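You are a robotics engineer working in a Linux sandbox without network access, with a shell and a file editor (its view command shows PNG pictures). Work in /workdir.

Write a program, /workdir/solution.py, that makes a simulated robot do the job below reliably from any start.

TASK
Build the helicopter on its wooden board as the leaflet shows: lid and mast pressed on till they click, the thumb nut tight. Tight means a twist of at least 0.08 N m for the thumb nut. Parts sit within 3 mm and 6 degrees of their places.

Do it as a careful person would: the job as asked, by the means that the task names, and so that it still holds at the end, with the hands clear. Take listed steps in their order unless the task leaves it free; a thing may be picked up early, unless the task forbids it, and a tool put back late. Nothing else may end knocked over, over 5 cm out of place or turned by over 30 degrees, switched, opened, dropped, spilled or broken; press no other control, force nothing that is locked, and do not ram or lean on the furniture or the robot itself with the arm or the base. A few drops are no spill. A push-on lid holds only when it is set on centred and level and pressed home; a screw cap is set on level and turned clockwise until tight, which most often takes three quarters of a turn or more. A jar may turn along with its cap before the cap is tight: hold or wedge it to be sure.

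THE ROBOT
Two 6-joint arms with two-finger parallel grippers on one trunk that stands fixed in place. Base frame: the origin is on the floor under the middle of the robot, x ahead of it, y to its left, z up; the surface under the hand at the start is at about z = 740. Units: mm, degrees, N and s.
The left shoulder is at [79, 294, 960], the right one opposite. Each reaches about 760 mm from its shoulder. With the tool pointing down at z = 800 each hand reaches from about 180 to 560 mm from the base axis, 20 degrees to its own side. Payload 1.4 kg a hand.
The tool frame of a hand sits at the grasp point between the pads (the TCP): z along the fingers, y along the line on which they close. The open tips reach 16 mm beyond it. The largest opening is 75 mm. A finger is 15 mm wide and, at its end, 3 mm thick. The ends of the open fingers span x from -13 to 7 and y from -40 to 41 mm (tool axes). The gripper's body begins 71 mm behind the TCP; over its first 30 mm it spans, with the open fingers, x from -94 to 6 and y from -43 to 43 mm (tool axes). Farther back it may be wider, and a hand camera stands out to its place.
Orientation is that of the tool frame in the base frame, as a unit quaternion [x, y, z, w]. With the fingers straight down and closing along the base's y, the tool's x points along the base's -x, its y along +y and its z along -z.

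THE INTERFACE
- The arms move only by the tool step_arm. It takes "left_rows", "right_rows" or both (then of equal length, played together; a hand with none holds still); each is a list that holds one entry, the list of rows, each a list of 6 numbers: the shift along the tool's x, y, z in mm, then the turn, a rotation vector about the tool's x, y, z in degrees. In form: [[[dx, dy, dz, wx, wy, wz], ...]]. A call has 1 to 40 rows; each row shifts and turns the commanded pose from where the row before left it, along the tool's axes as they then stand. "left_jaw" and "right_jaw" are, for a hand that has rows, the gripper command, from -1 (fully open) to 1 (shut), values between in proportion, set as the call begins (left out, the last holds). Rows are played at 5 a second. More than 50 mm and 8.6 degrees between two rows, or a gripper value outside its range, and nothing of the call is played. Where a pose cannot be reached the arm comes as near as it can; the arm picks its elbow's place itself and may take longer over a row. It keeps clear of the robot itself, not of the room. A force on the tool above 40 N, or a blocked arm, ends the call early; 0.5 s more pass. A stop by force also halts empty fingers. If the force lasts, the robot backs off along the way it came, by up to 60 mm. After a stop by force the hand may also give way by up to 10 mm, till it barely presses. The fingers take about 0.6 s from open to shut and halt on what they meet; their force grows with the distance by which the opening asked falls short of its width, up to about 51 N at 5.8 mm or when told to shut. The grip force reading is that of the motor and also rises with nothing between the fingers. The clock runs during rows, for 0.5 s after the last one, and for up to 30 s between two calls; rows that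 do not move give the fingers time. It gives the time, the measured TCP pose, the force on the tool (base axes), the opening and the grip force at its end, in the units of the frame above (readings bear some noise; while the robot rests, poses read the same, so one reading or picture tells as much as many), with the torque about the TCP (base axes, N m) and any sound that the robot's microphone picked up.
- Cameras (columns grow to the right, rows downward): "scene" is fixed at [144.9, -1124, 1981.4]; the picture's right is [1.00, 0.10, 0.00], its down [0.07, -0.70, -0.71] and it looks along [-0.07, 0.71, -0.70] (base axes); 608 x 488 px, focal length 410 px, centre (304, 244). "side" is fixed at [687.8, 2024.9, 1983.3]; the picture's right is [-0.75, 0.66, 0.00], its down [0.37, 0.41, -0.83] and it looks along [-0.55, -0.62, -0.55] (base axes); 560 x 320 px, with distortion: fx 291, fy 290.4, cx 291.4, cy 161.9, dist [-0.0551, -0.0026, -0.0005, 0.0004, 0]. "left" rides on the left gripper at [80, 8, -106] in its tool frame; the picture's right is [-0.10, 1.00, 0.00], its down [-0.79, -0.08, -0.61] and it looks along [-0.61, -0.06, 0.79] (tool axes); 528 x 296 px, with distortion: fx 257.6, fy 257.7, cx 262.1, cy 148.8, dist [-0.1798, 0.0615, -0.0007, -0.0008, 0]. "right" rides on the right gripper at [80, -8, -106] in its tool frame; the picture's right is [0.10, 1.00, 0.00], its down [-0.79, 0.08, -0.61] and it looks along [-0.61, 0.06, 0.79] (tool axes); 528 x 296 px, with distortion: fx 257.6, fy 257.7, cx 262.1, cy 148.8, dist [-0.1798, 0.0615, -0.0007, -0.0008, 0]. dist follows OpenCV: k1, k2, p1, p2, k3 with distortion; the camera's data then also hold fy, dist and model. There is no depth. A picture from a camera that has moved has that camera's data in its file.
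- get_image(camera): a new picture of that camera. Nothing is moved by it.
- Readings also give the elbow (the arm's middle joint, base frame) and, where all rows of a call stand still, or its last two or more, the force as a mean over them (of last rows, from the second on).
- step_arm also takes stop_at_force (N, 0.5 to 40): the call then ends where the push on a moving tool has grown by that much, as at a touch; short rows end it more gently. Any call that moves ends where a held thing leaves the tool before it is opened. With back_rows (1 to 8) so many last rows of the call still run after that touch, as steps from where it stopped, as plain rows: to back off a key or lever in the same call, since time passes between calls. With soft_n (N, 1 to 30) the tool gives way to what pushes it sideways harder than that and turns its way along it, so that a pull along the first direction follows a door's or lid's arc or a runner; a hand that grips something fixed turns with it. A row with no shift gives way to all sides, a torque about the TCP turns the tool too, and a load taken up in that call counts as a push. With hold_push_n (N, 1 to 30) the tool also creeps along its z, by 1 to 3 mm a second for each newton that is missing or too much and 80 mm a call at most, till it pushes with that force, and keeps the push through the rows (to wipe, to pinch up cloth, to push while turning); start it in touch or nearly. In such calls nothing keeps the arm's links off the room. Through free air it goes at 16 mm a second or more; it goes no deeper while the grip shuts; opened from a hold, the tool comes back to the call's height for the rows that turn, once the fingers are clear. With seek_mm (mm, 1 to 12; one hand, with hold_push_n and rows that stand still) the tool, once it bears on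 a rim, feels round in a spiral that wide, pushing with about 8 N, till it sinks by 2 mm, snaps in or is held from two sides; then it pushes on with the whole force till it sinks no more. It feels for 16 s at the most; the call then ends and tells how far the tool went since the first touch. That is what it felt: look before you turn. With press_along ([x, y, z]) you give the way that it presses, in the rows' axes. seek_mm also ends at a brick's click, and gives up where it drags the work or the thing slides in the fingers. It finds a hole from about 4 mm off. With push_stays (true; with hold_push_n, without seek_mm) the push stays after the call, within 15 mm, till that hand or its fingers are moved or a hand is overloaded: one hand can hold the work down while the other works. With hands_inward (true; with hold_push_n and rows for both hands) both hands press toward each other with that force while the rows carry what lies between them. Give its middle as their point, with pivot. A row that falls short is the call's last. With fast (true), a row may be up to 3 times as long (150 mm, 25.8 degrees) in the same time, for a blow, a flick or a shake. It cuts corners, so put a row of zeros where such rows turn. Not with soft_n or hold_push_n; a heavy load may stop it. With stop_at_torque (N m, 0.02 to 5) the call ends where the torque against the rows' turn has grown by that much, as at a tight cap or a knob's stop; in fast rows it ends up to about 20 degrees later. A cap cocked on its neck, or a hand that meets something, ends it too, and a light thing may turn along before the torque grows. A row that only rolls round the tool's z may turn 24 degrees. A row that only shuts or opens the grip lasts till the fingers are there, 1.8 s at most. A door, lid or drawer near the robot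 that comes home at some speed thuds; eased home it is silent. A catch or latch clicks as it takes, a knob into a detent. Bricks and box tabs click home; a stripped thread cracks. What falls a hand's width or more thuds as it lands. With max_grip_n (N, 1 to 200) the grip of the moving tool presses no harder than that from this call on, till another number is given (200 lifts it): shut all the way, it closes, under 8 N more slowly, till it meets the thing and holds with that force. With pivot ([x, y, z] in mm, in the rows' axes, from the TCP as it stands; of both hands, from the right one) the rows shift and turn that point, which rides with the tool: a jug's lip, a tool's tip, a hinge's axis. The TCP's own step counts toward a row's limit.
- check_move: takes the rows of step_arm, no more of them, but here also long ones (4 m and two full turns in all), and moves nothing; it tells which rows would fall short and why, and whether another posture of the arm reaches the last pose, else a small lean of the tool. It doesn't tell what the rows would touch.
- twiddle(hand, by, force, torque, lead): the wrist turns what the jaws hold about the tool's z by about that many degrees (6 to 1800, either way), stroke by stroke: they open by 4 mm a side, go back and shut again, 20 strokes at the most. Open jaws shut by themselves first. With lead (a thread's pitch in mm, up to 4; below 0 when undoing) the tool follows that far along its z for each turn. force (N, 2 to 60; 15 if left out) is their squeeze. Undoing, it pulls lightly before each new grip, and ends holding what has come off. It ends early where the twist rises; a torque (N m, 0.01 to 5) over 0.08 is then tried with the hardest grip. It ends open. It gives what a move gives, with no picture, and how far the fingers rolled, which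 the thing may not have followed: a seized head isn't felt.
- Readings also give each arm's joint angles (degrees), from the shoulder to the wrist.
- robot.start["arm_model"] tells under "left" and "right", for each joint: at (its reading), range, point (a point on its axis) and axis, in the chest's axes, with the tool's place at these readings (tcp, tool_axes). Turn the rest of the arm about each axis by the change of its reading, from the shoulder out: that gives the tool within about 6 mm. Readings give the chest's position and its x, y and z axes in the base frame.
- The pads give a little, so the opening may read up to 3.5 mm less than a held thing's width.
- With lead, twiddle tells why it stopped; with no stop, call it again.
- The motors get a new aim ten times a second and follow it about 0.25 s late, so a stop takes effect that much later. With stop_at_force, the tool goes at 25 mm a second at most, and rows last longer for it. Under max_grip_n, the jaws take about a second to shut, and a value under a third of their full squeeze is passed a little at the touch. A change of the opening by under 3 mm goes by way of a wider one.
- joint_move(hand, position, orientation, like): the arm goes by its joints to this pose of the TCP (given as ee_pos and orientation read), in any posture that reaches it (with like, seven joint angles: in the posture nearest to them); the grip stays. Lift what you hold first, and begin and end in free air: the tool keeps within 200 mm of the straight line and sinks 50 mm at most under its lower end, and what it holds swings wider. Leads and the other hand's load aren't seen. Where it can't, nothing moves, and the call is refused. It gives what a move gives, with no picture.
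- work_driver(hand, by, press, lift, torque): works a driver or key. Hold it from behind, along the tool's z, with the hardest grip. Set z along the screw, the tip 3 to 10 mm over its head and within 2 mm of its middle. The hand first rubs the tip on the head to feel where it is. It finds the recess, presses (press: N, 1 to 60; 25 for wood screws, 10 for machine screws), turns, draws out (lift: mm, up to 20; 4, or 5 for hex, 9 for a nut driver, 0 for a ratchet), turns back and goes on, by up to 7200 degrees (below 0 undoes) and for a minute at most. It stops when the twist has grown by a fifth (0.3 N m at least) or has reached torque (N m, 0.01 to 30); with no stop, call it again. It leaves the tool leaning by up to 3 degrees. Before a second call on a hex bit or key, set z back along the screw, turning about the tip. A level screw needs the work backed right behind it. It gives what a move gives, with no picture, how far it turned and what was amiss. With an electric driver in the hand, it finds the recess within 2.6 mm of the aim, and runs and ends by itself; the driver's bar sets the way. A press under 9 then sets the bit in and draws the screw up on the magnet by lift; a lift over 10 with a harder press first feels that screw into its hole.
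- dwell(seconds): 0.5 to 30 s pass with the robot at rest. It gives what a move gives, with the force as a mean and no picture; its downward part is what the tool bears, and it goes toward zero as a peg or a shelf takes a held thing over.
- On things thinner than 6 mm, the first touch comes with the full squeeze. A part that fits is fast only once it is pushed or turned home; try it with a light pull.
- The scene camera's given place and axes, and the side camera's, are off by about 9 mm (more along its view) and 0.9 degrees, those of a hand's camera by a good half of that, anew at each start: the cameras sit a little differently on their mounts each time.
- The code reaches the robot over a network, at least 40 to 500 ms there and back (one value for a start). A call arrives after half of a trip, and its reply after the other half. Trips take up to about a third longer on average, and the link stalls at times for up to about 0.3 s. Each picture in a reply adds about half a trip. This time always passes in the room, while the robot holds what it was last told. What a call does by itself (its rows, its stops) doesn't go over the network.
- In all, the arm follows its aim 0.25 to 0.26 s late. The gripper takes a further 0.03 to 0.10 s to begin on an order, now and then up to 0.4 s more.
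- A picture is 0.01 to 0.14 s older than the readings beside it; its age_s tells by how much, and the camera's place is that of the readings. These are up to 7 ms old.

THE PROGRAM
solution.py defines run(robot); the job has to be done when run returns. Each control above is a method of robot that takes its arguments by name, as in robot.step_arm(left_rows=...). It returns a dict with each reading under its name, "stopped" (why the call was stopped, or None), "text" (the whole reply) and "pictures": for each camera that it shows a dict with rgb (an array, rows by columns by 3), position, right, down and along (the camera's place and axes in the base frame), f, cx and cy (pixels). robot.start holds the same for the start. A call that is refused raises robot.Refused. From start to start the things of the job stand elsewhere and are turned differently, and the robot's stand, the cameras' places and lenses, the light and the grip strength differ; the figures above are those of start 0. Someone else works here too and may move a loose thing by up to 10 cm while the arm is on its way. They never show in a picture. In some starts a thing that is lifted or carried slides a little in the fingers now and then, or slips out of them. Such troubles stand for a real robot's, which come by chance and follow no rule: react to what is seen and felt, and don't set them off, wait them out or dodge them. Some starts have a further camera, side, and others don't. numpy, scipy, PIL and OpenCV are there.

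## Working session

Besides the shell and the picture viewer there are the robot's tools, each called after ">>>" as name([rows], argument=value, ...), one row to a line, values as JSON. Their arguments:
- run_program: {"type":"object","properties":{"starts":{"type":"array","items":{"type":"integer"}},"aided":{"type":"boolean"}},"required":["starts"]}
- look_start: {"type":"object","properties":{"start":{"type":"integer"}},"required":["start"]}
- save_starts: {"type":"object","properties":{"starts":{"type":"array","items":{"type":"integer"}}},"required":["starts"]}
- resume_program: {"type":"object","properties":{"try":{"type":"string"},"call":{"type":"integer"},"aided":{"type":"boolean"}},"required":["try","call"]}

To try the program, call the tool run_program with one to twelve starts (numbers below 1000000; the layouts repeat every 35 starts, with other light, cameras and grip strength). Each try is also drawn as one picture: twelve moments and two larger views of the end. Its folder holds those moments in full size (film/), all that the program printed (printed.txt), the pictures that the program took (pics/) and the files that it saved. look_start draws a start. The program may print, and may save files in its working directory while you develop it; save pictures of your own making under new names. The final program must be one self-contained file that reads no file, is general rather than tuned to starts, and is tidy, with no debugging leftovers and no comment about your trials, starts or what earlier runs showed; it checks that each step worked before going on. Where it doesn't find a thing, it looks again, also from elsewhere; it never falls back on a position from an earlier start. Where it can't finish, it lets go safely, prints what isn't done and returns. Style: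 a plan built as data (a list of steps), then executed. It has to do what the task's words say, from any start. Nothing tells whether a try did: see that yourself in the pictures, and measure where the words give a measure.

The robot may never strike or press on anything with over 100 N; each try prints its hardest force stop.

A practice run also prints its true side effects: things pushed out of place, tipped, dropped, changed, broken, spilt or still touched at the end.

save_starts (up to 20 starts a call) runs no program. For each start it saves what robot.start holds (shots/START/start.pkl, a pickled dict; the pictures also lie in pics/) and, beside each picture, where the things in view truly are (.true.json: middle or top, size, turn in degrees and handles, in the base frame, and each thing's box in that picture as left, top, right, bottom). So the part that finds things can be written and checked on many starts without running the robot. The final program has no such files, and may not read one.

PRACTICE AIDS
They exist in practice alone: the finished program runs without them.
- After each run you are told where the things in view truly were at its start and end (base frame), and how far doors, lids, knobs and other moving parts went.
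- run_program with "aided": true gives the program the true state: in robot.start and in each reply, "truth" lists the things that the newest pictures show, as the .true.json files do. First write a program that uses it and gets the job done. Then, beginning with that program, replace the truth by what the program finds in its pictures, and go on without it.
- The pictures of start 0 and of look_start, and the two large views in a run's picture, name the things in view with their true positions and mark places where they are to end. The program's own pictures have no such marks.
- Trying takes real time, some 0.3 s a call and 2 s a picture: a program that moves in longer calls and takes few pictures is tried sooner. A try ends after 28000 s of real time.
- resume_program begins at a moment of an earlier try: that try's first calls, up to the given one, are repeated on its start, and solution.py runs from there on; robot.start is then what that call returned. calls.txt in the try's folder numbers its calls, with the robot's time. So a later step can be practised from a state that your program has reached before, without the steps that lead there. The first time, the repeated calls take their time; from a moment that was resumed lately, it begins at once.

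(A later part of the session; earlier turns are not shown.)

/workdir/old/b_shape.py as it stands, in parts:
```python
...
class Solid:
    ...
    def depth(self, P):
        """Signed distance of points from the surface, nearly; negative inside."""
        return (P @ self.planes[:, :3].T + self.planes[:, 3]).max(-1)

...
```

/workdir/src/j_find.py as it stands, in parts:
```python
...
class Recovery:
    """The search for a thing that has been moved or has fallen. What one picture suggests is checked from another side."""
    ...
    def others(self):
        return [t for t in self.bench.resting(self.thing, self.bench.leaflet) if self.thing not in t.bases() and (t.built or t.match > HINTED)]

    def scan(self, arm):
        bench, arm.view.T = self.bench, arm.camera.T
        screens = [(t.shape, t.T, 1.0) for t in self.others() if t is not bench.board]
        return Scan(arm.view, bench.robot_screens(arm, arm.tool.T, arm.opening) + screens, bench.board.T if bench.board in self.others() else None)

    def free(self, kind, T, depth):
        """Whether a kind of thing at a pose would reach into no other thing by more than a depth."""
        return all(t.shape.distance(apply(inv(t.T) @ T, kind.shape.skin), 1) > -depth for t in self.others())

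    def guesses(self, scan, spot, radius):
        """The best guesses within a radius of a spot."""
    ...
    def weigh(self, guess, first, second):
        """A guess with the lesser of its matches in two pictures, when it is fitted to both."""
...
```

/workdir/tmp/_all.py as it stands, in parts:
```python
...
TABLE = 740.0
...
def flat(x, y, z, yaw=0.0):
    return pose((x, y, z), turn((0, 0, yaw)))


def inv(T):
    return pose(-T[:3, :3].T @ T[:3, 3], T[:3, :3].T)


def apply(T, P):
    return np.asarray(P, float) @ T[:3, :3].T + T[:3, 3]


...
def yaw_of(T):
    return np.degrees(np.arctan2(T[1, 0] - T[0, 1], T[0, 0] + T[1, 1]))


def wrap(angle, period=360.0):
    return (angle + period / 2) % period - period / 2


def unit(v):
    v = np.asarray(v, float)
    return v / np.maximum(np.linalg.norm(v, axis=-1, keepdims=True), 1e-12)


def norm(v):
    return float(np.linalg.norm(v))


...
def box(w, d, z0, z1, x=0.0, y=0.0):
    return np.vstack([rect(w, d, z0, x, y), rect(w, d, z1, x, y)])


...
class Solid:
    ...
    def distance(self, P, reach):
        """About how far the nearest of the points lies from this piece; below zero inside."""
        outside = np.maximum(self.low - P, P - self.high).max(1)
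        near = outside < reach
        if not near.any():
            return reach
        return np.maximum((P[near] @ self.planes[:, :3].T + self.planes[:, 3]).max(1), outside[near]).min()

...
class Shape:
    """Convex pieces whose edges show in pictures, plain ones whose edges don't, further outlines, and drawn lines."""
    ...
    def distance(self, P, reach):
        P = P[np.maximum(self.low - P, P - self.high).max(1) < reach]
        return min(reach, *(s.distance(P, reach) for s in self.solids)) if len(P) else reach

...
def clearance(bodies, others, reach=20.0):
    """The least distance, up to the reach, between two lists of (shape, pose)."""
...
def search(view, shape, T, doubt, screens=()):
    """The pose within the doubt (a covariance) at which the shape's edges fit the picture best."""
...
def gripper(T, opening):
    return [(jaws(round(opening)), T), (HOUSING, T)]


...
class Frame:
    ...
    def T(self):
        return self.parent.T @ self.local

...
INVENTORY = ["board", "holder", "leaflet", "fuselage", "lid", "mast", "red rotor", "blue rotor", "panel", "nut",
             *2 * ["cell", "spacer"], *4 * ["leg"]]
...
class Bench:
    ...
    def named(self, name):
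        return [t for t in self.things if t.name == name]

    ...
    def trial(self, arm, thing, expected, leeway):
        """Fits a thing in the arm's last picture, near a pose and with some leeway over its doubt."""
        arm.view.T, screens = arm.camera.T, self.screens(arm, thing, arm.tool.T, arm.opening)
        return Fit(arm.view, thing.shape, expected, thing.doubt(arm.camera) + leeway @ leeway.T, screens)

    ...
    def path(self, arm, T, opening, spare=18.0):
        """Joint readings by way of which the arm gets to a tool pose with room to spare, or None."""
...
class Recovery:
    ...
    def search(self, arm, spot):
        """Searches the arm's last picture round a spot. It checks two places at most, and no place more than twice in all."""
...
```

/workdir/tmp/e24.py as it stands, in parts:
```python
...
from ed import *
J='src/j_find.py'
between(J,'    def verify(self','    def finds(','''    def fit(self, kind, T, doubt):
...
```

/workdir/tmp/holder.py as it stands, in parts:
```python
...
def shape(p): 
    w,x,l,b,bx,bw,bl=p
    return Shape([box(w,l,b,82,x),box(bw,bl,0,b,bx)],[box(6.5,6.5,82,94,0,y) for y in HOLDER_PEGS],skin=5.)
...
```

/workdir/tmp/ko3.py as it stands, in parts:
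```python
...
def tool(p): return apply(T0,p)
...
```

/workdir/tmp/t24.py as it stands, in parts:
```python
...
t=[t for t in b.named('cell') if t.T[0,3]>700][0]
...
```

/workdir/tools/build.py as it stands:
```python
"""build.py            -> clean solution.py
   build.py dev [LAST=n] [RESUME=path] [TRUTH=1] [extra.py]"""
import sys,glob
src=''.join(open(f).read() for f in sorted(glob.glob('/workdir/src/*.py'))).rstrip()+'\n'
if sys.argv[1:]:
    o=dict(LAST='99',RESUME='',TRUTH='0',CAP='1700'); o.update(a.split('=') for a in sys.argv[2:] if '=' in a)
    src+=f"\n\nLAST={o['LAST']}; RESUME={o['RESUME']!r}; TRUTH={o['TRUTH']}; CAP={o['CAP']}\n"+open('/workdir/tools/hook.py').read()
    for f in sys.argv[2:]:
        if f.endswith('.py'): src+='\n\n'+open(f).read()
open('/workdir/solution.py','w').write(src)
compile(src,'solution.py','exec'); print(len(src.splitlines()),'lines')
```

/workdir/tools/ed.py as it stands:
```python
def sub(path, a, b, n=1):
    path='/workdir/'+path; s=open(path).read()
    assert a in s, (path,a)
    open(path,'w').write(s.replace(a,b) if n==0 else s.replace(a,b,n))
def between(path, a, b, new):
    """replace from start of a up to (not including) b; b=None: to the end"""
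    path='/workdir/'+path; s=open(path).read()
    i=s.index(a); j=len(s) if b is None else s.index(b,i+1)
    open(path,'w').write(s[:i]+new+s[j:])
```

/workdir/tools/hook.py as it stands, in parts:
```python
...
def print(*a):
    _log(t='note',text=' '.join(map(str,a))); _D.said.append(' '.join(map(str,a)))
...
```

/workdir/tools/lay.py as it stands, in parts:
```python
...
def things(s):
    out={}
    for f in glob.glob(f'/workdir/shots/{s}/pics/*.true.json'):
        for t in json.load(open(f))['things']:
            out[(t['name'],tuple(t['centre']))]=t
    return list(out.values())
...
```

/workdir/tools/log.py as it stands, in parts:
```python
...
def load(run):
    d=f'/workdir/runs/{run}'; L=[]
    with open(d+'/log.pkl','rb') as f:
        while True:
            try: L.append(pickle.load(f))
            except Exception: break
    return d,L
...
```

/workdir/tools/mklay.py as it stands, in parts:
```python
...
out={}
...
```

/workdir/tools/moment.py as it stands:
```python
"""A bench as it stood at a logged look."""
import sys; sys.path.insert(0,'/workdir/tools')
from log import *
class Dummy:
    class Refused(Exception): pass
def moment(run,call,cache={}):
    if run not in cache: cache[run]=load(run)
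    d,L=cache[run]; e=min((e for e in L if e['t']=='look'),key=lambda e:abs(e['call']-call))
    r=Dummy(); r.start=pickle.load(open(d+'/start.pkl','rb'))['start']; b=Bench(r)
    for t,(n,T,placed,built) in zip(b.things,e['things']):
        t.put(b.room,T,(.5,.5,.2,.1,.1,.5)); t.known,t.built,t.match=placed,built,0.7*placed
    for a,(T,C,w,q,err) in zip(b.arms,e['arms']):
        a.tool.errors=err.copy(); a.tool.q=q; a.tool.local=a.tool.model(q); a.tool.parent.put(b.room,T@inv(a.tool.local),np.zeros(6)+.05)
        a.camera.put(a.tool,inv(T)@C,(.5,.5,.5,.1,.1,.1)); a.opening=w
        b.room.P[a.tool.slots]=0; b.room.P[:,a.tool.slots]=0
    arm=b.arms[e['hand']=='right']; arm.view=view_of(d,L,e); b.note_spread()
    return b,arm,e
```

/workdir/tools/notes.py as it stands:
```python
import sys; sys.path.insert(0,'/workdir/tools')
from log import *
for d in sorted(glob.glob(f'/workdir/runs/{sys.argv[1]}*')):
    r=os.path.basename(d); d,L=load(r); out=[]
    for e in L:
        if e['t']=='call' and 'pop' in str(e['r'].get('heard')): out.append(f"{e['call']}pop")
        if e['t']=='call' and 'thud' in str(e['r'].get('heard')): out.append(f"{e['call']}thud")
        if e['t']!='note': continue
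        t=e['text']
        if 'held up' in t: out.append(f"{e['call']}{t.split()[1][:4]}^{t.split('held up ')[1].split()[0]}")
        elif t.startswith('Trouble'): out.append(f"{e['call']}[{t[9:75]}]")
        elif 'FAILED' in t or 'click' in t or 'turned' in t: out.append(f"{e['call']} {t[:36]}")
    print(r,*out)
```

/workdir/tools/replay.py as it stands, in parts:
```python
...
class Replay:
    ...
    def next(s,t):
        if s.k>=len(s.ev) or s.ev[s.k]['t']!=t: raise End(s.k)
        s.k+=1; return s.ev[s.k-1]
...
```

View /workdir/tmp/m.png

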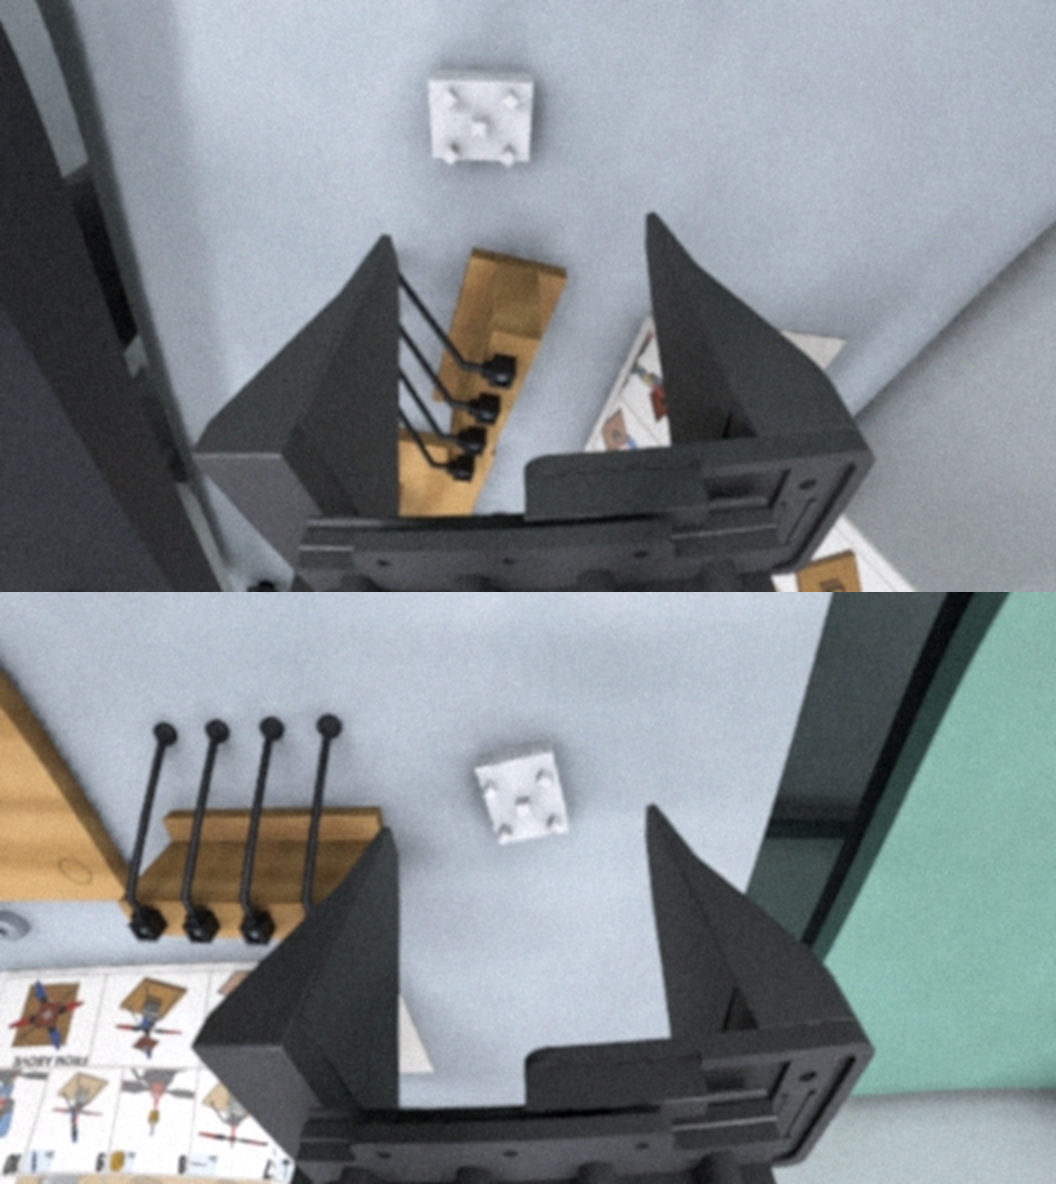

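```bash
cd /workdir; export OMP_NUM_THREADS=1 OPENBLAS_NUM_THREADS=1; cat tools/yaws.py; python - <<'E'
import sys; sys.path.insert(0,'tools')
from log import *
import glob
for s in (140,143,145,146,147,148,151,153,155,156,157):
    d,L=load(f'024_start{s}'); out=[]
    looks=[e for e in L if e['t']=='look']
    oks=[e for e in L if e['t']=='note' and ' ok t=' in e['text']]
    def yw(e):
        th=e['things']; B=th[0][1]; y0=wrap(yaw_of(B),180)
        g=lambda n:[T for m,T,p,b in th if m==n][0]
        return [wrap(yaw_of(g('red rotor'))+75,180),wrap(yaw_of(g('blue rotor'))-35,180),wrap(yaw_of(g('panel')),90),wrap(yaw_of(g('mast')),90),wrap(yaw_of(g('lid')),90)]
    for k in (9,11,13,14,15):
        n=[e for e in oks if e['text'].startswith(f'{k} ')][0]; e=[e for e in looks if e['call']<=n['call']][-1]
        y=yw(e); out.append(f"{k}:"+' '.join(f'{v:.1f}' for v in (y[:1] if k==9 else y[:2] if k==11 else y[:3] if k<15 else y)))
    print(s,' | '.join(out))
E
```

```text
import sys; sys.path.insert(0,'/workdir/tools')
from log import *
G={'red rotor':(-75,180,875),'blue rotor':(35,180,905),'solar panel':(0,90,940),'rotor mast':(0,90,895),'build board':(0,90,0)}
for d in sum((sorted(glob.glob(f'/workdir/runs/{a}*')) for a in sys.argv[1:]),[]):
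    r=os.path.basename(d); d,L=load(r); last={}; out=[]; step='';
    for e in L:
        if e['t']=='note' and ' ok t=' in e['text'] and int(e['text'].split()[0])>7: out.append('|'+e['text'].split()[0])
        if e['t']=='image' and e['truth']:
            for t in e['truth']:
                g=G.get(t['name'])
                if g and g[2]<t['centre'][2]<g[2]+12+800*(g[2]==0):
                    v=round(wrap(t['yaw']-g[0],g[1]))
                    if abs(last.get(t['name'],99)-v)>1: out.append(f"{e['call']}{t['name'].split()[t['name'][0] in 's' or t['name'][:2] in('ro','bu')][:3]}{v:+d}"); last[t['name']]=v
    print(r[4:],*out)
140 9:-1.5 | 11:-2.4 -2.1 | 13:-2.6 -2.5 -0.8 | 14:-2.6 -2.7 -0.9 | 15:-2.2 -2.1 -1.0 -0.4 -0.4
143 9:-1.1 | 11:-2.2 1.5 | 13:-2.3 1.9 0.9 | 14:-2.0 2.3 1.3 | 15:-2.6 1.5 0.1 1.3 1.3
145 9:0.5 | 11:0.0 0.0 | 13:-0.1 -0.1 0.3 | 14:-0.0 -0.1 0.4 | 15:-0.2 -0.5 0.5 -0.0 -0.0
146 9:-0.2 | 11:-1.0 -0.7 | 13:-1.1 -0.8 -0.7 | 14:-1.0 -0.7 -0.7 | 15:-1.3 -1.0 -0.9 -1.2 -1.2
147 9:0.4 | 11:0.5 -0.2 | 13:0.5 -0.3 0.1 | 14:0.5 -0.3 0.1 | 15:-0.9 -2.2 -1.1 -1.0 -1.0
148 9:0.4 | 11:0.6 0.5 | 13:0.6 0.4 0.1 | 14:0.7 0.4 0.2 | 15:0.1 -0.3 -0.7 0.1 0.1
151 9:-2.2 | 11:-3.0 0.5 | 13:-3.1 0.6 0.4 | 14:-3.1 0.7 0.6 | 15:-3.4 -0.4 0.1 -0.1 -0.1
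153 9:-2.3 | 11:-2.7 0.1 | 13:-2.8 0.3 -0.2 | 14:-2.9 0.4 -0.3 | 15:-3.4 -0.3 -1.0 -0.4 -0.4
155 9:-0.0 | 11:-0.1 -0.3 | 13:-0.0 -0.4 0.2 | 14:-0.1 -0.3 0.3 | 15:-0.4 -1.0 -0.4 -0.1 -0.1
156 9:-2.0 | 11:-2.8 -0.3 | 13:-2.9 -0.4 0.7 | 14:-2.9 -0.3 0.5 | 15:-2.9 -0.3 -0.2 0.5 0.5
157 9:-0.3 | 11:-0.2 -0.2 | 13:-0.1 -0.2 -0.0 | 14:0.0 -0.2 0.0 | 15:-0.1 -0.3 0.8 0.1 0.1
```

```bash
cd /workdir; export OMP_NUM_THREADS=1 OPENBLAS_NUM_THREADS=1; cat > tmp/t97.py <<'E'
import sys; sys.path.insert(0,'/workdir/tools')
from moment import *
for s in map(int,sys.argv[2:]):
    run=f'{sys.argv[1]}_start{s}'; d,L=load(run)
    oks={int(e['text'].split()[0]):e['call'] for e in L if e['t']=='note' and ' ok t=' in e['text']}
    looks=[e for e in L if e['t']=='look' and e['call']>=oks[13]-1]; out=[]
    for e in looks[:1]+looks[4::3]+looks[-1:]:
        b,arm,e=moment(run,e['call']); t=b.named('panel')[0]
        if not t.built and e['call']>oks[13]: continue
        f=max((b.trial(arm,t,t.T@flat(0,0,0,y),np.diag([.5,.5,.5,.3,.3,3])) for y in (-4,0,4)),key=lambda f:f.match)
        if f.seen>40: out.append(f"{'|' if e['call']>oks[14] and '|' not in ''.join(out) else ''}{e['call']}:{wrap(yaw_of(f.T),90):+.1f}")
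    print(s,*out,flush=True)
E
timeout 280 python tmp/t97.py 024 157 145 146 151 143
```

```text
157 678:-0.0 695:-0.1 699:-0.0 709:-0.0 |715:+0.5 739:-0.1 758:-0.1 778:+1.0 800:+1.2 820:+1.7 841:+3.2 862:+3.8 862:+3.8
145 650:+0.4 668:+0.3 672:+0.2 682:+0.5 |688:+0.4 710:+0.2 726:+0.2 748:+0.1 769:+0.9 788:+1.4 809:+1.1 827:+1.7 834:+2.0
146 679:-0.8 698:-0.8 702:-1.0 715:-0.5 |721:-0.6 742:-0.9 760:-0.8 783:-0.9 807:-0.7 828:-0.6 850:-1.1 874:-0.6 874:-0.6
151 598:+0.5 615:+0.4 619:+0.4 629:+1.0 |635:+1.1 656:+0.8 677:+0.5 698:+0.3 717:+0.1 739:+0.1 759:+0.0 779:+0.4 779:+0.4
143 643:+0.9 662:+1.1 666:+1.2 676:+1.4 |682:+1.1 705:+0.4 723:+0.2 740:-0.0 762:-0.2 780:-0.4 796:-0.8 819:-0.3 827:+0.0
```

```bash
cd /workdir; export OMP_NUM_THREADS=1 OPENBLAS_NUM_THREADS=1; cat > tmp/t98.py <<'E'
import sys; sys.path.insert(0,'/workdir/tools')
from moment import *
for s in map(int,sys.argv[2:]):
    run=f'{sys.argv[1]}_start{s}'; d,L=load(run)
    nuts=[e for e in L if e['t']=='nut']; out=[]
    for n in nuts[1::4]+nuts[-1:]:
        b,arm,e=moment(run,n['call']); t=b.named('panel')[0]
        out.append(f"{n['call']}:h{n['h']:.1f} c{clearance(gripper(arm.tool.T,40),[(t.shape,t.T)],20):.1f}/{clearance(gripper(arm.tool.T,40),[(Shape([box(90,90,0,3.2)]),t.T)],20):.1f}")
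    print(s,nuts[0]['hand'],'lean',nuts[0]['lean'],'span',nuts[0]['span'],len(nuts),*out,flush=True)
E
timeout 280 python tmp/t98.py 024 157 145 146 151 143 140 147 148 153 155 156; python tools/log.py 024_start157 815 870 cn | cut -c1-200
```

```text
157 right lean 18 span 112 23 715:h7.5 c14.6/20.0 745:h6.5 c8.3/20.0 771:h4.6 c7.9/19.9 800:h3.3 c7.4/18.5 828:h2.1 c7.1/19.8 856:h0.8 c7.4/16.9 862:h0.8 c7.4/16.4
145 right lean 27 span 108 24 688:h7.1 c12.5/20.0 715:h6.1 c7.3/20.0 742:h4.1 c6.3/18.2 769:h2.7 c7.4/16.6 795:h1.4 c5.9/16.3 821:h-0.0 c6.1/14.1 834:h-0.1 c5.8/14.3
146 right lean 27 span 112 23 721:h7.7 c13.6/20.0 748:h6.4 c7.7/20.0 775:h4.6 c6.3/20.0 807:h3.4 c6.4/20.0 834:h2.0 c7.5/17.5 866:h0.5 c6.3/16.7 874:h0.5 c6.5/15.6
151 right lean 27 span 112 23 635:h7.6 c14.3/20.0 663:h6.1 c7.4/20.0 691:h4.6 c6.5/20.0 717:h3.1 c7.5/18.6 745:h1.5 c7.3/16.1 772:h0.5 c7.6/17.6 779:h0.5 c7.8/16.5
143 left lean 36 span 108 24 682:h7.3 c11.2/20.0 710:h5.5 c7.0/20.0 734:h4.3 c7.3/19.3 762:h2.9 c6.9/18.6 785:h1.3 c7.2/16.1 811:h-0.2 c6.7/14.7 827:h-0.1 c7.8/15.5
140 left lean 45 span 112 23 693:h7.7 c11.8/20.0 722:h6.5 c6.9/20.0 748:h4.9 c7.3/20.0 778:h3.5 c6.7/19.2 802:h1.8 c7.8/19.7 829:h0.7 c6.7/15.1 835:h0.6 c6.5/16.4
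147 right lean 18 span 112 23 648:h7.9 c15.0/20.0 674:h6.0 c7.4/20.0 700:h4.5 c6.8/19.8 726:h2.8 c6.6/18.7 750:h1.4 c5.9/16.2 776:h0.2 c7.5/15.5 783:h0.2 c6.0/15.3
148 right lean 27 span 112 23 662:h8.0 c12.7/20.0 689:h6.3 c7.3/20.0 716:h4.9 c7.8/18.2 741:h3.4 c6.5/20.0 770:h1.8 c6.3/17.8 797:h0.6 c6.5/16.1 803:h0.8 c6.6/16.3
153 right lean 36 span 112 23 668:h7.9 c13.4/20.0 699:h7.0 c7.2/20.0 725:h5.2 c6.0/20.0 752:h3.5 c7.5/20.0 778:h2.1 c5.8/17.8 807:h0.6 c7.1/16.0 814:h0.4 c7.3/15.7
155 right lean 27 span 112 23 732:h7.3 c14.1/20.0 763:h6.0 c7.0/20.0 786:h4.6 c6.9/17.5 814:h3.1 c6.5/16.9 840:h1.6 c7.5/15.6 860:h0.3 c7.6/14.2 866:h0.2 c7.0/14.9
156 right lean 27 span 112 23 707:h7.4 c14.2/20.0 736:h6.0 c7.9/20.0 766:h4.9 c7.3/20.0 795:h3.5 c5.6/18.3 822:h1.9 c6.7/17.4 849:h0.6 c7.7/16.5 856:h0.5 c7.4/16.2
815 r 2 p 466.3 -114.4 982.6 lag -3.5 6.0 -0.4 0.1d F 1 1 2 w 40.1  
816 r 7 p 465.5 -114.3 982.3 lag -4.3 6.1 -0.7 0.4d F 1 2 3 w 27.4  
817 r 29 p 458.1 -103.6 982.6 lag 0.1 5.6 0.5 1.0d F -4 -4 1 w 27.4  
818 r 3 p 455.7 -104.0 980.5 lag -2.3 5.2 -1.6 0.7d F 2 1 1 w 40.3  
819 r 15 p 466.1 -112.8 983.6 lag -3.5 6.4 -0.0 0.5d F -5 -0 -2 w 40.3  
821 r 2 p 466.7 -113.1 982.5 lag -3.0 7.3 0.1 0.4d F -3 -1 -1 w 40.3  
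822 r 2 p 465.0 -114.1 979.8 lag -4.4 6.7 -2.4 0.5d F 4 2 2 w 40.3  
823 r 2 p 466.3 -113.8 981.9 lag -3.9 6.9 -1.7 0.5d F 4 1 0 w 40.3  
824 r 7 p 466.2 -114.3 981.4 lag -4.0 6.4 -2.2 0.6d F -4 -2 0 w 27.1  
825 r 29 p 455.5 -102.2 982.1 lag -1.5 7.3 -0.6 0.7d F -4 -4 0 w 27.1  
826 r 3 p 453.9 -102.9 980.7 lag -3.1 6.6 -2.0 0.6d F 4 1 0 w 40.1  
827 r 15 p 466.4 -113.0 984.9 lag -3.7 7.1 0.8 0.3d F 1 0 0 w 40.1  
829 r 2 p 466.9 -114.2 982.7 lag -3.2 6.6 0.5 0.2d F -4 -1 -2 w 40.1  
830 r 2 p 466.3 -113.8 982.3 lag -3.4 6.6 0.5 0.3d F 1 1 1 w 40.1  
831 r 7 p 466.1 -114.8 982.1 lag -3.6 5.6 0.3 0.2d F 2 1 3 w 26.9  
832 r 29 p 456.6 -103.1 982.5 lag -0.6 5.6 1.8 1.5d F 0 -1 2 w 26.9  
833 r 3 p 454.4 -101.7 981.2 lag -2.8 7.0 0.5 0.5d F -4 -2 -0 w 39.8  
834 r 15 p 466.1 -112.8 982.0 lag -3.4 7.0 0.0 0.2d F -4 -1 -2 w 39.8  
836 r 2 p 466.1 -114.0 981.7 lag -3.4 7.0 0.5 0.3d F 0 -0 1 w 39.8  
837 r 7 p 465.1 -113.5 979.9 lag -4.4 7.5 -1.3 0.4d F -4 -0 0 w 27.1  
838 r 29 p 456.1 -102.3 980.7 lag -1.2 6.4 0.7 1.3d F 3 -1 4 w 27.1  
839 r 3 p 454.5 -101.6 979.3 lag -2.8 7.1 -0.7 0.9d F 2 1 0 w 40.1  
840 r 15 p 466.3 -112.9 981.1 lag -3.3 7.3 -0.2 0.3d F -2 -1 -1 w 40.1  
842 r 2 p 464.8 -114.4 978.7 lag -4.9 6.9 -2.2 0.4d F 3 2 2 w 40.1  
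843 r 2 p 465.7 -113.9 980.1 lag -4.8 7.2 -2.1 0.3d F 3 1 1 w 40.1  
844 r 7 p 465.9 -113.6 981.2 lag -4.6 7.5 -1.0 0.2d F -1 -0 0 w 27.4  
845 r 29 p 455.1 -102.9 981.9 lag -1.3 7.2 0.4 1.0d F -0 -0 2 w 27.4  
846 r 3 p 453.4 -103.5 982.0 lag -3.0 6.6 0.5 0.6d F -4 -2 -1 w 40.3  
847 r 15 p 466.0 -112.4 983.8 lag -4.8 8.0 0.6 0.3d F -1 -0 -1 w 40.3  
849 r 2 p 465.8 -113.3 982.0 lag -4.8 8.1 0.8 0.1d F -4 -2 -1 w 40.3  
850 r 2 p 464.6 -113.9 979.6 lag -6.0 7.7 -0.9 0.4d F 3 1 0 w 40.3  
851 r 2 p 466.7 -113.1 981.2 lag -4.7 8.4 -0.0 0.2d F -4 -2 -2 w 40.3  
852 r 7 p 466.1 -112.8 981.0 lag -5.3 8.7 -0.2 0.5d F -1 1 0 w 26.6  
853 r 29 p 460.2 -109.6 982.9 lag 4.9 -0.0 3.2 59.9d F -4 -2 0 w 26.6 stopped in row 14 (right hand): the torque grew by the amount asked; the commanded pose is now the measured one 
854 r 3 p 459.4 -109.8 982.0 lag -0.8 -0.2 -0.9 0.2d F 2 2 1 w 39.6  
855 r 8 p 466.2 -114.0 981.9 lag 0.0 -0.7 0.9 0.4d F -0 -1 0 w 39.6  
857 r 2 p 466.6 -113.8 981.4 lag 0.1 0.1 0.6 0.2d F 0 1 1 w 39.6  
858 r 7 p 466.2 -113.8 980.6 lag -0.3 0.1 -0.2 0.6d F -4 -2 0 w 27.1  
859 r 29 p 464.7 -110.4 980.4 lag 0.2 -2.0 0.1 80.3d F -2 -1 0 w 26.9 stopped in row 10 (right hand): the torque grew by the amount asked; the commanded pose is now the measured one 
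860 r 3 p 465.0 -110.7 980.5 lag 0.3 -0.3 0.1 0.3d F -1 0 0 w 39.8  
861 r 5 p 466.5 -113.7 981.6 lag 0.5 -0.4 0.6 0.4d F -5 -2 -2 w 39.8  
863 r 2 p 466.3 -113.8 981.3 lag -0.1 0.8 0.5 0.2d F -4 -0 -2 w 39.8  
864 r 7 p 465.9 -114.1 980.9 lag -0.5 0.5 0.1 0.4d F -1 0 1 w 26.9  
865 r 29 p 465.6 -113.1 980.8 lag 1.7 -4.4 0.5 109.4d F -3 -1 1 w 26.9 stopped in row 3 (right hand): the torque grew by the amount asked; the commanded pose is now the measured one 
866 r 3 p 465.6 -113.1 980.9 lag 0.0 0.0 0.1 0.0d F 0 -0 0 w 39.8  
867 r 2 p 466.4 -113.7 980.8 lag 0.2 0.3 -0.1 0.5d F 1 0 0 w 39.8  
868 r 4 p 466.4 -113.7 980.8 lag 0.0 0.0 0.0 0.0d F 0 -0 0 w 39.8  
869 r 9 p 464.1 -127.8 1025.5 lag 0.1 0.5 2.1 0.3d F -4 -2 -3 w 39.8  
869 ## 15 nut ok t=1646 pics=266 cpu=227
870 r 20 p 299.1 -461.4 1010.0 lag 1.9 -0.1 1.7 0.6d F 2 -2 1 w 39.8  
870 ## The helicopter is built.
```

```bash
cd /workdir; export OMP_NUM_THREADS=1 OPENBLAS_NUM_THREADS=1; ls runs/024_start157 | head -30 | tr '\n' ' '; ls runs | sed 's/_.*//' | uniq -c | tr '\n' ' '; timeout 200 python tools/yaws.py 019 020 2>&1 | cut -c1-420
```

```text
calls.txt film film.png log.pkl pics printed.txt solution.py start.pkl state0.pkl state1.pkl state10.pkl state11.pkl state12.pkl state13.pkl state14.pkl state15.pkl state2.pkl state3.pkl state4.pkl state5.pkl state6.pkl state7.pkl state8.pkl state9.pkl       1 002       1 004       1 005       4 006       2 007       2 008       1 009       1 010       1 011       2 012       6 013       1 014       2 015       2 016       1 017       8 018       1 019      12 020      12 021       1 022       4 023      12 024 start35 193boa+0
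start103 2boa+0 418mas-1 |8 466red+0 |9 |10 548blu-1 |11 |12 620pan+0 |13 |14 |15
start71 9boa+0
start73 2boa+0 426mas+0 |8 487red+0 |9 |10 573blu+0 |11 |12 646pan+0 |13 |14 |15
start74 6boa+0
start77 2boa+0 400mas+1 |8 448red+0 |9 |10 532blu+0 |11 |12 607pan+0 |13 |14 |15
start82 4boa+0
start84 2boa+0
start88 2boa+0 436mas-2 |8 486red+0 |9 |10 573blu+0 |11 |12 658pan+0 |13 |14 |15
start90 4boa+0
start91 2boa+0 400mas+1 |8 446red+0 450red+16 466red+0 |9 |10 547blu+1 |11 |12 623pan+0 |13 |14 800blu-1 800pan-2 816blu+1 816pan+0 |15
start94 4boa+0
start97 2boa+0
```

```bash
cd /workdir; export OMP_NUM_THREADS=1 OPENBLAS_NUM_THREADS=1; python - <<'E'
import sys,re; sys.path.insert(0,'tools')
from log import *
for d in sorted(glob.glob('/workdir/runs/024*')+glob.glob('/workdir/runs/021*')):
    r=os.path.basename(d); d,L=load(r); out=[]; h=None
    for e in L:
        if e['t']=='nut': h=e['h']
        if e['t']=='call' and 'stop_at_torque' in e['k']:
            st=e['r']['stopped']; out.append((re.search(r'row (\d+)',st).group(1)+f'({h:.1f})') if st else '.')
        if e['t']=='call' and out and e['r'].get('heard'): out.append(str(e['r']['heard'])[:22])
    if out: print(r,' '.join(out))
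E
```

```text
021_start106 . . . . . . . . . . . . . . . . . . . 14(0.8) 3(0.7) 3(0.7)
021_start115 . . . . . . . . . . . . . . . . . . . 11(0.3) 3(0.1) 3(0.2)
021_start117 . . . . . . . . . . . . . . . . . . . 12(0.2) 3(-0.0) 3(0.0)
021_start123 . . . . . . . pop snap . . . . . . . . . . . . 10(0.7) 3(0.6) 3(0.7)
021_start124 . . . . . . pop . . . . . . . . . . . . . 19(1.7) 4(1.4) 6(1.5)
021_start126 . pop snap . . . . . . . . . . . . . . . . . . 12(0.4) 3(0.6) 3(0.5)
021_start132 . . . . . . . . . . . . . . . . . . . 20(0.3) 7(0.2) 3(-0.0) pop snap
024_start140 . . . . . . . . . . . . . . . . . . . 11(0.7) 3(0.7) 3(0.6)
024_start143 . . . . . . . . . . . . . . . . . . . . 3(-0.2) 3(-0.1) 3(-0.1) pop snap
024_start145 . . . . . . . . . . . . . . . . . . . . 5(-0.0) 3(-0.2) 3(-0.1)
024_start146 . . . . . . . . . . . . . . . . . . . 14(0.6) 3(0.5) 3(0.5)
024_start147 . . . . . . . . . . . . . . . . . . . 9(0.3) 5(0.2) 3(0.2)
024_start148 . . . . . . . . . . . . . . . . . . . 10(0.7) 3(0.6) 3(0.8) pop snap
024_start151 . . . . . . . . . . . . . . . . . . . 13(0.4) 3(0.5) 3(0.5)
024_start153 . . . . . . . . . . . . . . . . . . . 17(0.7) 3(0.6) 3(0.4)
024_start155 . . . . . . . . . . . . . . . . . . . 20(0.6) 3(0.3) 3(0.2)
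024_start156 . . . . . . . . . . . . . . . . . . . 12(0.9) 5(0.6) 6(0.5)
024_start157 . . . . . . . . . . . . . . . . . . . 14(0.8) 10(0.8) 3(0.8)
```

```bash
cd /workdir; export OMP_NUM_THREADS=1 OPENBLAS_NUM_THREADS=1; python - <<'E'
import sys; sys.path.insert(0,'tools')
from ed import *
sub('src/j_find.py','''        """Whether a kind of thing at a pose would reach into no other thing by more than a depth."""
        return all(t.shape.distance(apply(inv(t.T) @ T, kind.shape.skin), 1) > -depth for t in self.others())
''','''        """Whether a kind of thing at a pose would reach neither into the table nor into another thing by more than a depth."""
        return (apply(T, kind.shape.corners)[:, 2].min() > TABLE - depth - 1
                and all(t.shape.distance(apply(inv(t.T) @ T, kind.shape.skin), 1) > -depth for t in self.others()))
''')
E
python tools/build.py dev; cat tmp/t92.py; cat > tmp/t99.py <<'E'
# true-positive test: upright parts, pairs of logged pictures from different sides
import sys; sys.path.insert(0,'/workdir/tools')
from moment import *
import dev
names=sys.argv[1].split(',')
for s in map(int,sys.argv[2:]):
    run=f'024_start{s}'; d,L=load(run); looks={e['n']:e for e in L if e['t']=='look'}
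    for name in names:
        i=INVENTORY.index(name); first=next(iter(looks.values()))
        fits=[e for e in L if e['t']=='fit' and e['i']==i and e['ok'] and e['n'] in looks and 215<norm(e['rel'][:3,3])<420 and abs(looks[e['n']]['things'][i][1][2,3]-740)<1.5]
        fits=[e for e in fits if e['seen']>0.6*max(f['seen']*norm(f['rel'][:3,3]) for f in fits)/norm(e['rel'][:3,3])]
        ray=lambda e:unit(looks[e['n']]['things'][i][1][:3,3]-looks[e['n']]['arms'][e['hand']=='right'][1][:3,3])
        pairs=[(a,c) for a,c in itertools.combinations(fits,2) if max(ray(a)[2],ray(c)[2])<-.5 and norm(looks[a['n']]['things'][i][1][:3,3]-looks[c['n']]['things'][i][1][:3,3])<6]
        if not pairs: continue
        a,c=min(pairs,key=lambda p:abs(ray(p[0])@ray(p[1])-.75)); S=[]
        for e in (a,c):
            b,arm,_=moment(run,e['call']); t=b.things[i]; T0=t.T.copy(); t.known=False; t.match=0
            R=Recovery(b,t); sc=R.scan(arm); S.append((sc,R.guesses(sc,T0[:2,3],40)))
        G=S[0][1][:6]+S[1][1][:6]; G+=[g._replace(leans=True) for g in G if g.rest[2,2]<.9]
        W=[R.weigh(g,S[0][0],S[1][0]) for g in G]
        f=lambda sel:max([g.match for g in W if sel(g)],default=0)
        good=lambda g:g.rest[2,2]>.9 and norm(g.T[:2,3]-T0[:2,3])<10 and abs(wrap(yaw_of(inv(T0)@g.T),t.kind.period or .01))<(50 if name=='mast' else 10)
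        v=[f(good),f(lambda g:g.rest[2,2]>.9 and not good(g)),f(lambda g:abs(g.rest[2,2])<.9 and not g.leans),f(lambda g:abs(g.rest[2,2])<.9 and g.leans),f(lambda g:g.rest[2,2]<-.9 and not g.leans),f(lambda g:g.rest[2,2]<-.9 and g.leans)]
        print(s,name,f'{np.degrees(np.arccos(ray(a)@ray(c))):.0f}deg','true {:.2f} wrong {:.2f} lying {:.2f} L{:.2f} over {:.2f} L{:.2f}'.format(*v),'BAD' if v[0]<.39 or v[0]+.03<max(v[1]+.03,v[2],v[3]-.07,v[4]-.03,v[5]-.1) else '',flush=True)
E
(timeout 270 python tmp/t99.py lid,fuselage 140 142 143 145 146 147 148 151 153 155 156 157 > tmp/a.out 2>&1 &  timeout 270 python tmp/t99.py cell,nut,spacer,mast 140 143 145 146 147 148 151 153 > tmp/b.out 2>&1; wait); cat tmp/a.out tmp/b.out
```

```text
2615 lines
# false alarms: search for a part that is not there, in pairs of pictures
import sys; sys.path.insert(0,'/workdir/tmp')
from t90 import *
for run,calls,spot in (('021_start109',(179,212),(380,-50)),('021_start114',(341,343),(400,50)),('021_start129',(141,143),(450,-100)),('021_start114',(345,347),(450,100))):
    for name in ('fuselage','lid','cell','leg','mast','spacer','nut','panel'):
        S=[]; t0=time.time()
        for c in calls:
            b,arm,e=moment(run,c)
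            if run.endswith('114'): l=[x for x in b.named('leg') if not x.built][-1]; l.lies_at(flat(417,-41,740,53)@postures('leg',KINDS['leg'])[0][1],1,1); l.match=.7
            t=copy.copy(b.named(name)[0]); t.known=False
            if run.endswith('109'): b.named('fuselage')[0].lies_at(flat(*eval(sys.argv[1])),1,1); b.named('fuselage')[0].match=.7
            R=Recovery(b,t); s=R.scan(arm); S.append((s,R.guesses(s,np.array(spot,float),150)))
        G=S[0][1][:6]+S[1][1][:6]; G+=[g._replace(leans=True) for g in G if g.rest[2,2]<.9]
        W=sorted((R.weigh(g,S[0][0],S[1][0]) for g in G),key=lambda g:-(g.match-.07*g.leans))
        print(run[-3:],name,f'{time.time()-t0:.0f}s single',[f'{g[0].match:.2f}' if g else '-' for _,g in S],[f"{g.match:.2f} up{g.rest[2,2]:.1f}{'L'*g.leans} {g.T[:3,3].round()}" for g in W[:2] if g.match>0],flush=True)
143 lid 5deg true 0.64 wrong 0.00 lying 0.00 L0.00 over 0.41 L0.00 
143 fuselage 18deg true 0.58 wrong 0.31 lying 0.54 L0.00 over 0.00 L0.00 
145 lid 27deg true 0.68 wrong 0.00 lying 0.35 L0.00 over 0.00 L0.00 
145 fuselage 58deg true 0.61 wrong 0.39 lying 0.31 L0.49 over 0.00 L0.00 
146 lid 38deg true 0.60 wrong 0.38 lying 0.00 L0.00 over 0.00 L0.00 
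147 fuselage 16deg true 0.51 wrong 0.32 lying 0.49 L0.49 over 0.00 L0.00 
151 lid 31deg true 0.60 wrong 0.36 lying 0.00 L0.00 over 0.00 L0.00 
151 fuselage 19deg true 0.60 wrong 0.00 lying 0.46 L0.00 over 0.49 L0.00 
153 fuselage 18deg true 0.63 wrong 0.42 lying 0.00 L0.47 over 0.47 L0.50 
155 fuselage 28deg true 0.60 wrong 0.34 lying 0.00 L0.00 over 0.00 L0.00 
157 lid 41deg true 0.58 wrong 0.34 lying 0.00 L0.00 over 0.00 L0.00 
157 fuselage 16deg true 0.55 wrong 0.00 lying 0.56 L0.55 over 0.00 L0.35 
140 nut 20deg true 0.60 wrong 0.00 lying 0.00 L0.00 over 0.00 L0.00 
140 spacer 5deg true 0.74 wrong 0.00 lying 0.46 L0.50 over 0.00 L0.00 
140 mast 40deg true 0.50 wrong 0.00 lying 0.00 L0.00 over 0.00 L0.00 
143 nut 41deg true 0.64 wrong 0.00 lying 0.00 L0.00 over 0.00 L0.00 
143 spacer 41deg true 0.72 wrong 0.00 lying 0.36 L0.00 over 0.00 L0.00 
143 mast 41deg true 0.64 wrong 0.00 lying 0.00 L0.00 over 0.00 L0.00 
145 cell 41deg true 0.76 wrong 0.36 lying 0.41 L0.41 over 0.00 L0.00 
145 nut 8deg true 0.69 wrong 0.00 lying 0.38 L0.41 over 0.00 L0.00 
145 spacer 41deg true 0.80 wrong 0.00 lying 0.00 L0.00 over 0.00 L0.00 
145 mast 41deg true 0.69 wrong 0.00 lying 0.00 L0.00 over 0.00 L0.00 
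146 cell 34deg true 0.74 wrong 0.53 lying 0.34 L0.43 over 0.00 L0.00 
146 nut 2deg true 0.60 wrong 0.00 lying 0.00 L0.00 over 0.00 L0.00 
146 spacer 20deg true 0.79 wrong 0.00 lying 0.36 L0.39 over 0.00 L0.00 
146 mast 41deg true 0.58 wrong 0.00 lying 0.00 L0.00 over 0.00 L0.00 
147 cell 14deg true 0.72 wrong 0.00 lying 0.55 L0.53 over 0.00 L0.00 
147 nut 43deg true 0.59 wrong 0.00 lying 0.00 L0.00 over 0.00 L0.00 
147 spacer 43deg true 0.61 wrong 0.00 lying 0.44 L0.41 over 0.00 L0.00 
147 mast 42deg true 0.48 wrong 0.00 lying 0.00 L0.00 over 0.00 L0.00 
148 nut 41deg true 0.63 wrong 0.00 lying 0.34 L0.39 over 0.00 L0.00 
148 spacer 40deg true 0.59 wrong 0.00 lying 0.38 L0.41 over 0.00 L0.00 
148 mast 13deg true 0.58 wrong 0.00 lying 0.00 L0.00 over 0.00 L0.00 
151 nut 50deg true 0.55 wrong 0.00 lying 0.00 L0.00 over 0.00 L0.00 
151 spacer 42deg true 0.77 wrong 0.00 lying 0.00 L0.00 over 0.00 L0.00 
151 mast 42deg true 0.53 wrong 0.00 lying 0.00 L0.00 over 0.00 L0.00 
153 cell 53deg true 0.83 wrong 0.00 lying 0.44 L0.51 over 0.00 L0.00 
153 nut 17deg true 0.76 wrong 0.00 lying 0.00 L0.32 over 0.00 L0.00 
153 spacer 39deg true 0.69 wrong 0.00 lying 0.35 L0.39 over 0.00 L0.00 
153 mast 43deg true 0.64 wrong 0.00 lying 0.00 L0.00 over 0.00 L0.00 
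```

```bash
cd /workdir; export OMP_NUM_THREADS=1 OPENBLAS_NUM_THREADS=1; for p in 013 018 020 021; do python tools/notes.py $p 2>&1 | cut -c1-260; done; grep -c . runs/02[14]*/calls.txt | head -0; python - <<'E'
import sys,re; sys.path.insert(0,'tools')
from log import *
for d in sorted(glob.glob('/workdir/runs/0*')):
    r=os.path.basename(d)
    if r[:3] in('022','023'): continue
    try: d,L=load(r)
    except Exception as e: continue
    for i,e in enumerate(L):
        if e['t']=='call' and 'left the tool' in str(e['r'].get('stopped')):
            n=[x for x in L[:i] if x['t']=='note' and x['text'].startswith('plan')][-1:]; h='left' if 'left_rows' in e['k'] else 'right'
            print(r,e['call'],e['r']['stopped'][:24],'of',len(e['k'][h+'_rows'][0]),np.round(e['r'][h+'_ee_pos']),n and n[0]['text'][:40],f"t={e['clock']:.0f}")
E
```

```text
013_start13 251leg^11.5 340[the leg does not sit in its place.] 344[the leg is not where it was.] 344[lost leg.] 344[lost leg.] 344[lost leg.] 344 7 leg FAILED t=630 pics=119 cpu=47
013_start16 195leg^12.6 213leg^12.3 225leg^12.4 237leg^12.5 249leg^12.4 261leg^12.7 263[the leg does not go in.] 280leg^13.6 292leg^12.9 303leg^13.7 314leg^14.0 325leg^13.7 336leg^13.9 338[the leg does not go in.] 352leg^14.1 363leg^14.5 377leg^14.4 391leg^14.
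013_start2 83[the cell is not where it was.] 113[no grasp of the cell is within reach.] 113[no grasp of the cell is within reach.] 113[no grasp of the cell is within reach.] 113[no grasp of the cell is within reach.] 113[no grasp of the cell is within reach.] 
013_start29 198leg^12.3 210leg^12.3 222leg^12.2 234leg^12.2 246leg^13.0 257leg^13.5 259[the leg does not go in.] 280leg^12.5 292leg^12.8 307leg^12.4 319leg^12.8 336leg^13.7 348leg^12.7 350[the leg does not go in.] 368leg^13.1 379leg^13.6 391leg^12.5 405leg^13.
013_start3 193leg^11.9 208leg^11.2 226leg^12.2 241leg^10.6 254leg^12.1 266leg^12.0 268[the leg does not go in.] 286leg^12.2 304leg^12.4 316leg^12.5 337leg^11.8 349leg^12.3 361leg^12.5 363[the leg does not go in.] 381leg^12.4 393leg^12.6 411leg^12.7 423leg^12.4
013_start8 191leg^12.9 206leg^12.7 221leg^12.9 236leg^11.3 251leg^12.7 266leg^12.9 268[the leg does not go in.] 283leg^12.7 295leg^12.8 310leg^12.8 322leg^12.7 334leg^12.7 346leg^12.6 348[the leg does not go in.] 366leg^12.8 378leg^12.5 390leg^12.7 402leg^13.0
018_start35 221leg^10.0 239leg^10.5 254leg^10.7 268leg^11.4 365leg^13.7 380leg^11.2 396leg^11.0
018_start37 218leg^11.4 316leg^11.3 329leg^10.7 352leg^11.5 698pop 803[the right arm is held back by 12 mm.]
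018_start38 241leg^10.9 258leg^10.8 271leg^11.0 286leg^11.7 350leg^11.9 366leg^13.3 380leg^13.7 393leg^11.6 408leg^13.5 410[the leg does not go in.] 410[no grasp of the leg is within reach.] 410[no grasp of the leg is within reach.] 410[no grasp of the leg is 
018_start39 54[no grasp of the nut is within reach.] 54[no grasp of the nut is within reach.] 54[no grasp of the nut is within reach.] 54[no grasp of the nut is within reach.] 54[no grasp of the nut is within reach.] 82fuse^5.9 101fuse^6.4 114fuse^6.3 486leg^1
018_start44 54[the spacer is not in the jaws, which stand at 0.0 mm.] 244leg^10.4 348leg^9.8 368leg^10.5 388leg^9.9 453leg^11.3 465leg^11.4 851pop
018_start47 111[no grasp of the cell is within reach.] 111[no grasp of the cell is within reach.] 111[no grasp of the cell is within reach.] 111[no grasp of the cell is within reach.] 111[no grasp of the cell is within reach.] 111 1 cell FAILED t=354 pics=52 c
018_start59 93[the right arm was stopped: row 2 (row 2: the arm would meet the ot] 286leg^10.1 300leg^10.2 320leg^10.9 381leg^10.1 481pop 492 The mast has not clicked. 723[the right arm finds no free way.] 723[the right arm finds no free way.] 723[the right ar
018_start64 874pop
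020_start103 174[the left arm was stopped: row 23 (row 23: the arm would meet the o] 749pop
020_start71
020_start73 425pop 443[the red rotor is not where it was.]
020_start74
020_start77 639pop
020_start82 74[the cell is out of reach.] 74[the cell is out of reach.] 74[the cell is out of reach.] 74[the cell is out of reach.] 74[the cell is out of reach.] 74 1 cell FAILED t=220 pics=33 cpu=118
020_start84 140[the left arm was stopped: stopped in row 6 (left hand): the force ] 144[the left arm was stopped: stopped in row 6 (left hand): the force ] 270[the cell is nowhere to be seen.] 306[the cell is nowhere to be seen.] 342[the cell is nowhere to be 
020_start88
020_start90
020_start91 454[the red rotor does not sit in its place.] 659pop
020_start94
020_start97
021_start106 397pop
021_start109 117[the fuselage is not where it was.] 161[the fuselage is nowhere to be seen.] 186[the fuselage is not where it was.] 232[the fuselage is nowhere to be seen.] 243[the fuselage is not where it was.] 243 0 fuselage FAILED t=720 pics=106 cpu
021_start114 338thud 338[the left arm was stopped: stopped in row 23 (left hand): the held ] 339[the leg is not in the jaws, which stand at 0.0 mm.] 379[the leg is nowhere to be seen.] 419[the leg is nowhere to be seen.] 459[the leg is nowhere to be seen.] 459
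021_start115 119[the cell is not where it was.] 124[the cell is not where it was.] 661pop
021_start117
021_start119 97[the left arm was stopped: row 6 (row 6: the arm would meet the rob] 237[the left arm was stopped: row 19 (row 19: the arm would meet the o] 439[the mast is out of reach.] 439[the mast is out of reach.] 439[the mast is out of reach.] 439[the mas
021_start123 704pop
021_start124 744pop 860 Not done: the lid or the mast has no
021_start125 399[the mast is not where it was.] 400thud 443[the mast is nowhere to be seen.] 483[the mast is nowhere to be seen.] 523[the mast is nowhere to be seen.] 563[the mast is nowhere to be seen.] 563 8 mast FAILED t=1230 pics=230 cpu=17
021_start126 648pop
021_start129 138[the left arm was stopped: stopped in row 7 (left hand): the held t] 139[the cell is not in the jaws, which stand at 0.0 mm.] 155[the jaws missed the cell and stood at 0.0 mm.] 163[the cell is not where it was.] 176[the jaws missed the cell and
021_start132 151[the left arm is held back by 13 mm.] 790popTraceback (most recent call last):
  File "<stdin>", line 9, in <module>
TypeError: list indices must be integers or slices, not str
```

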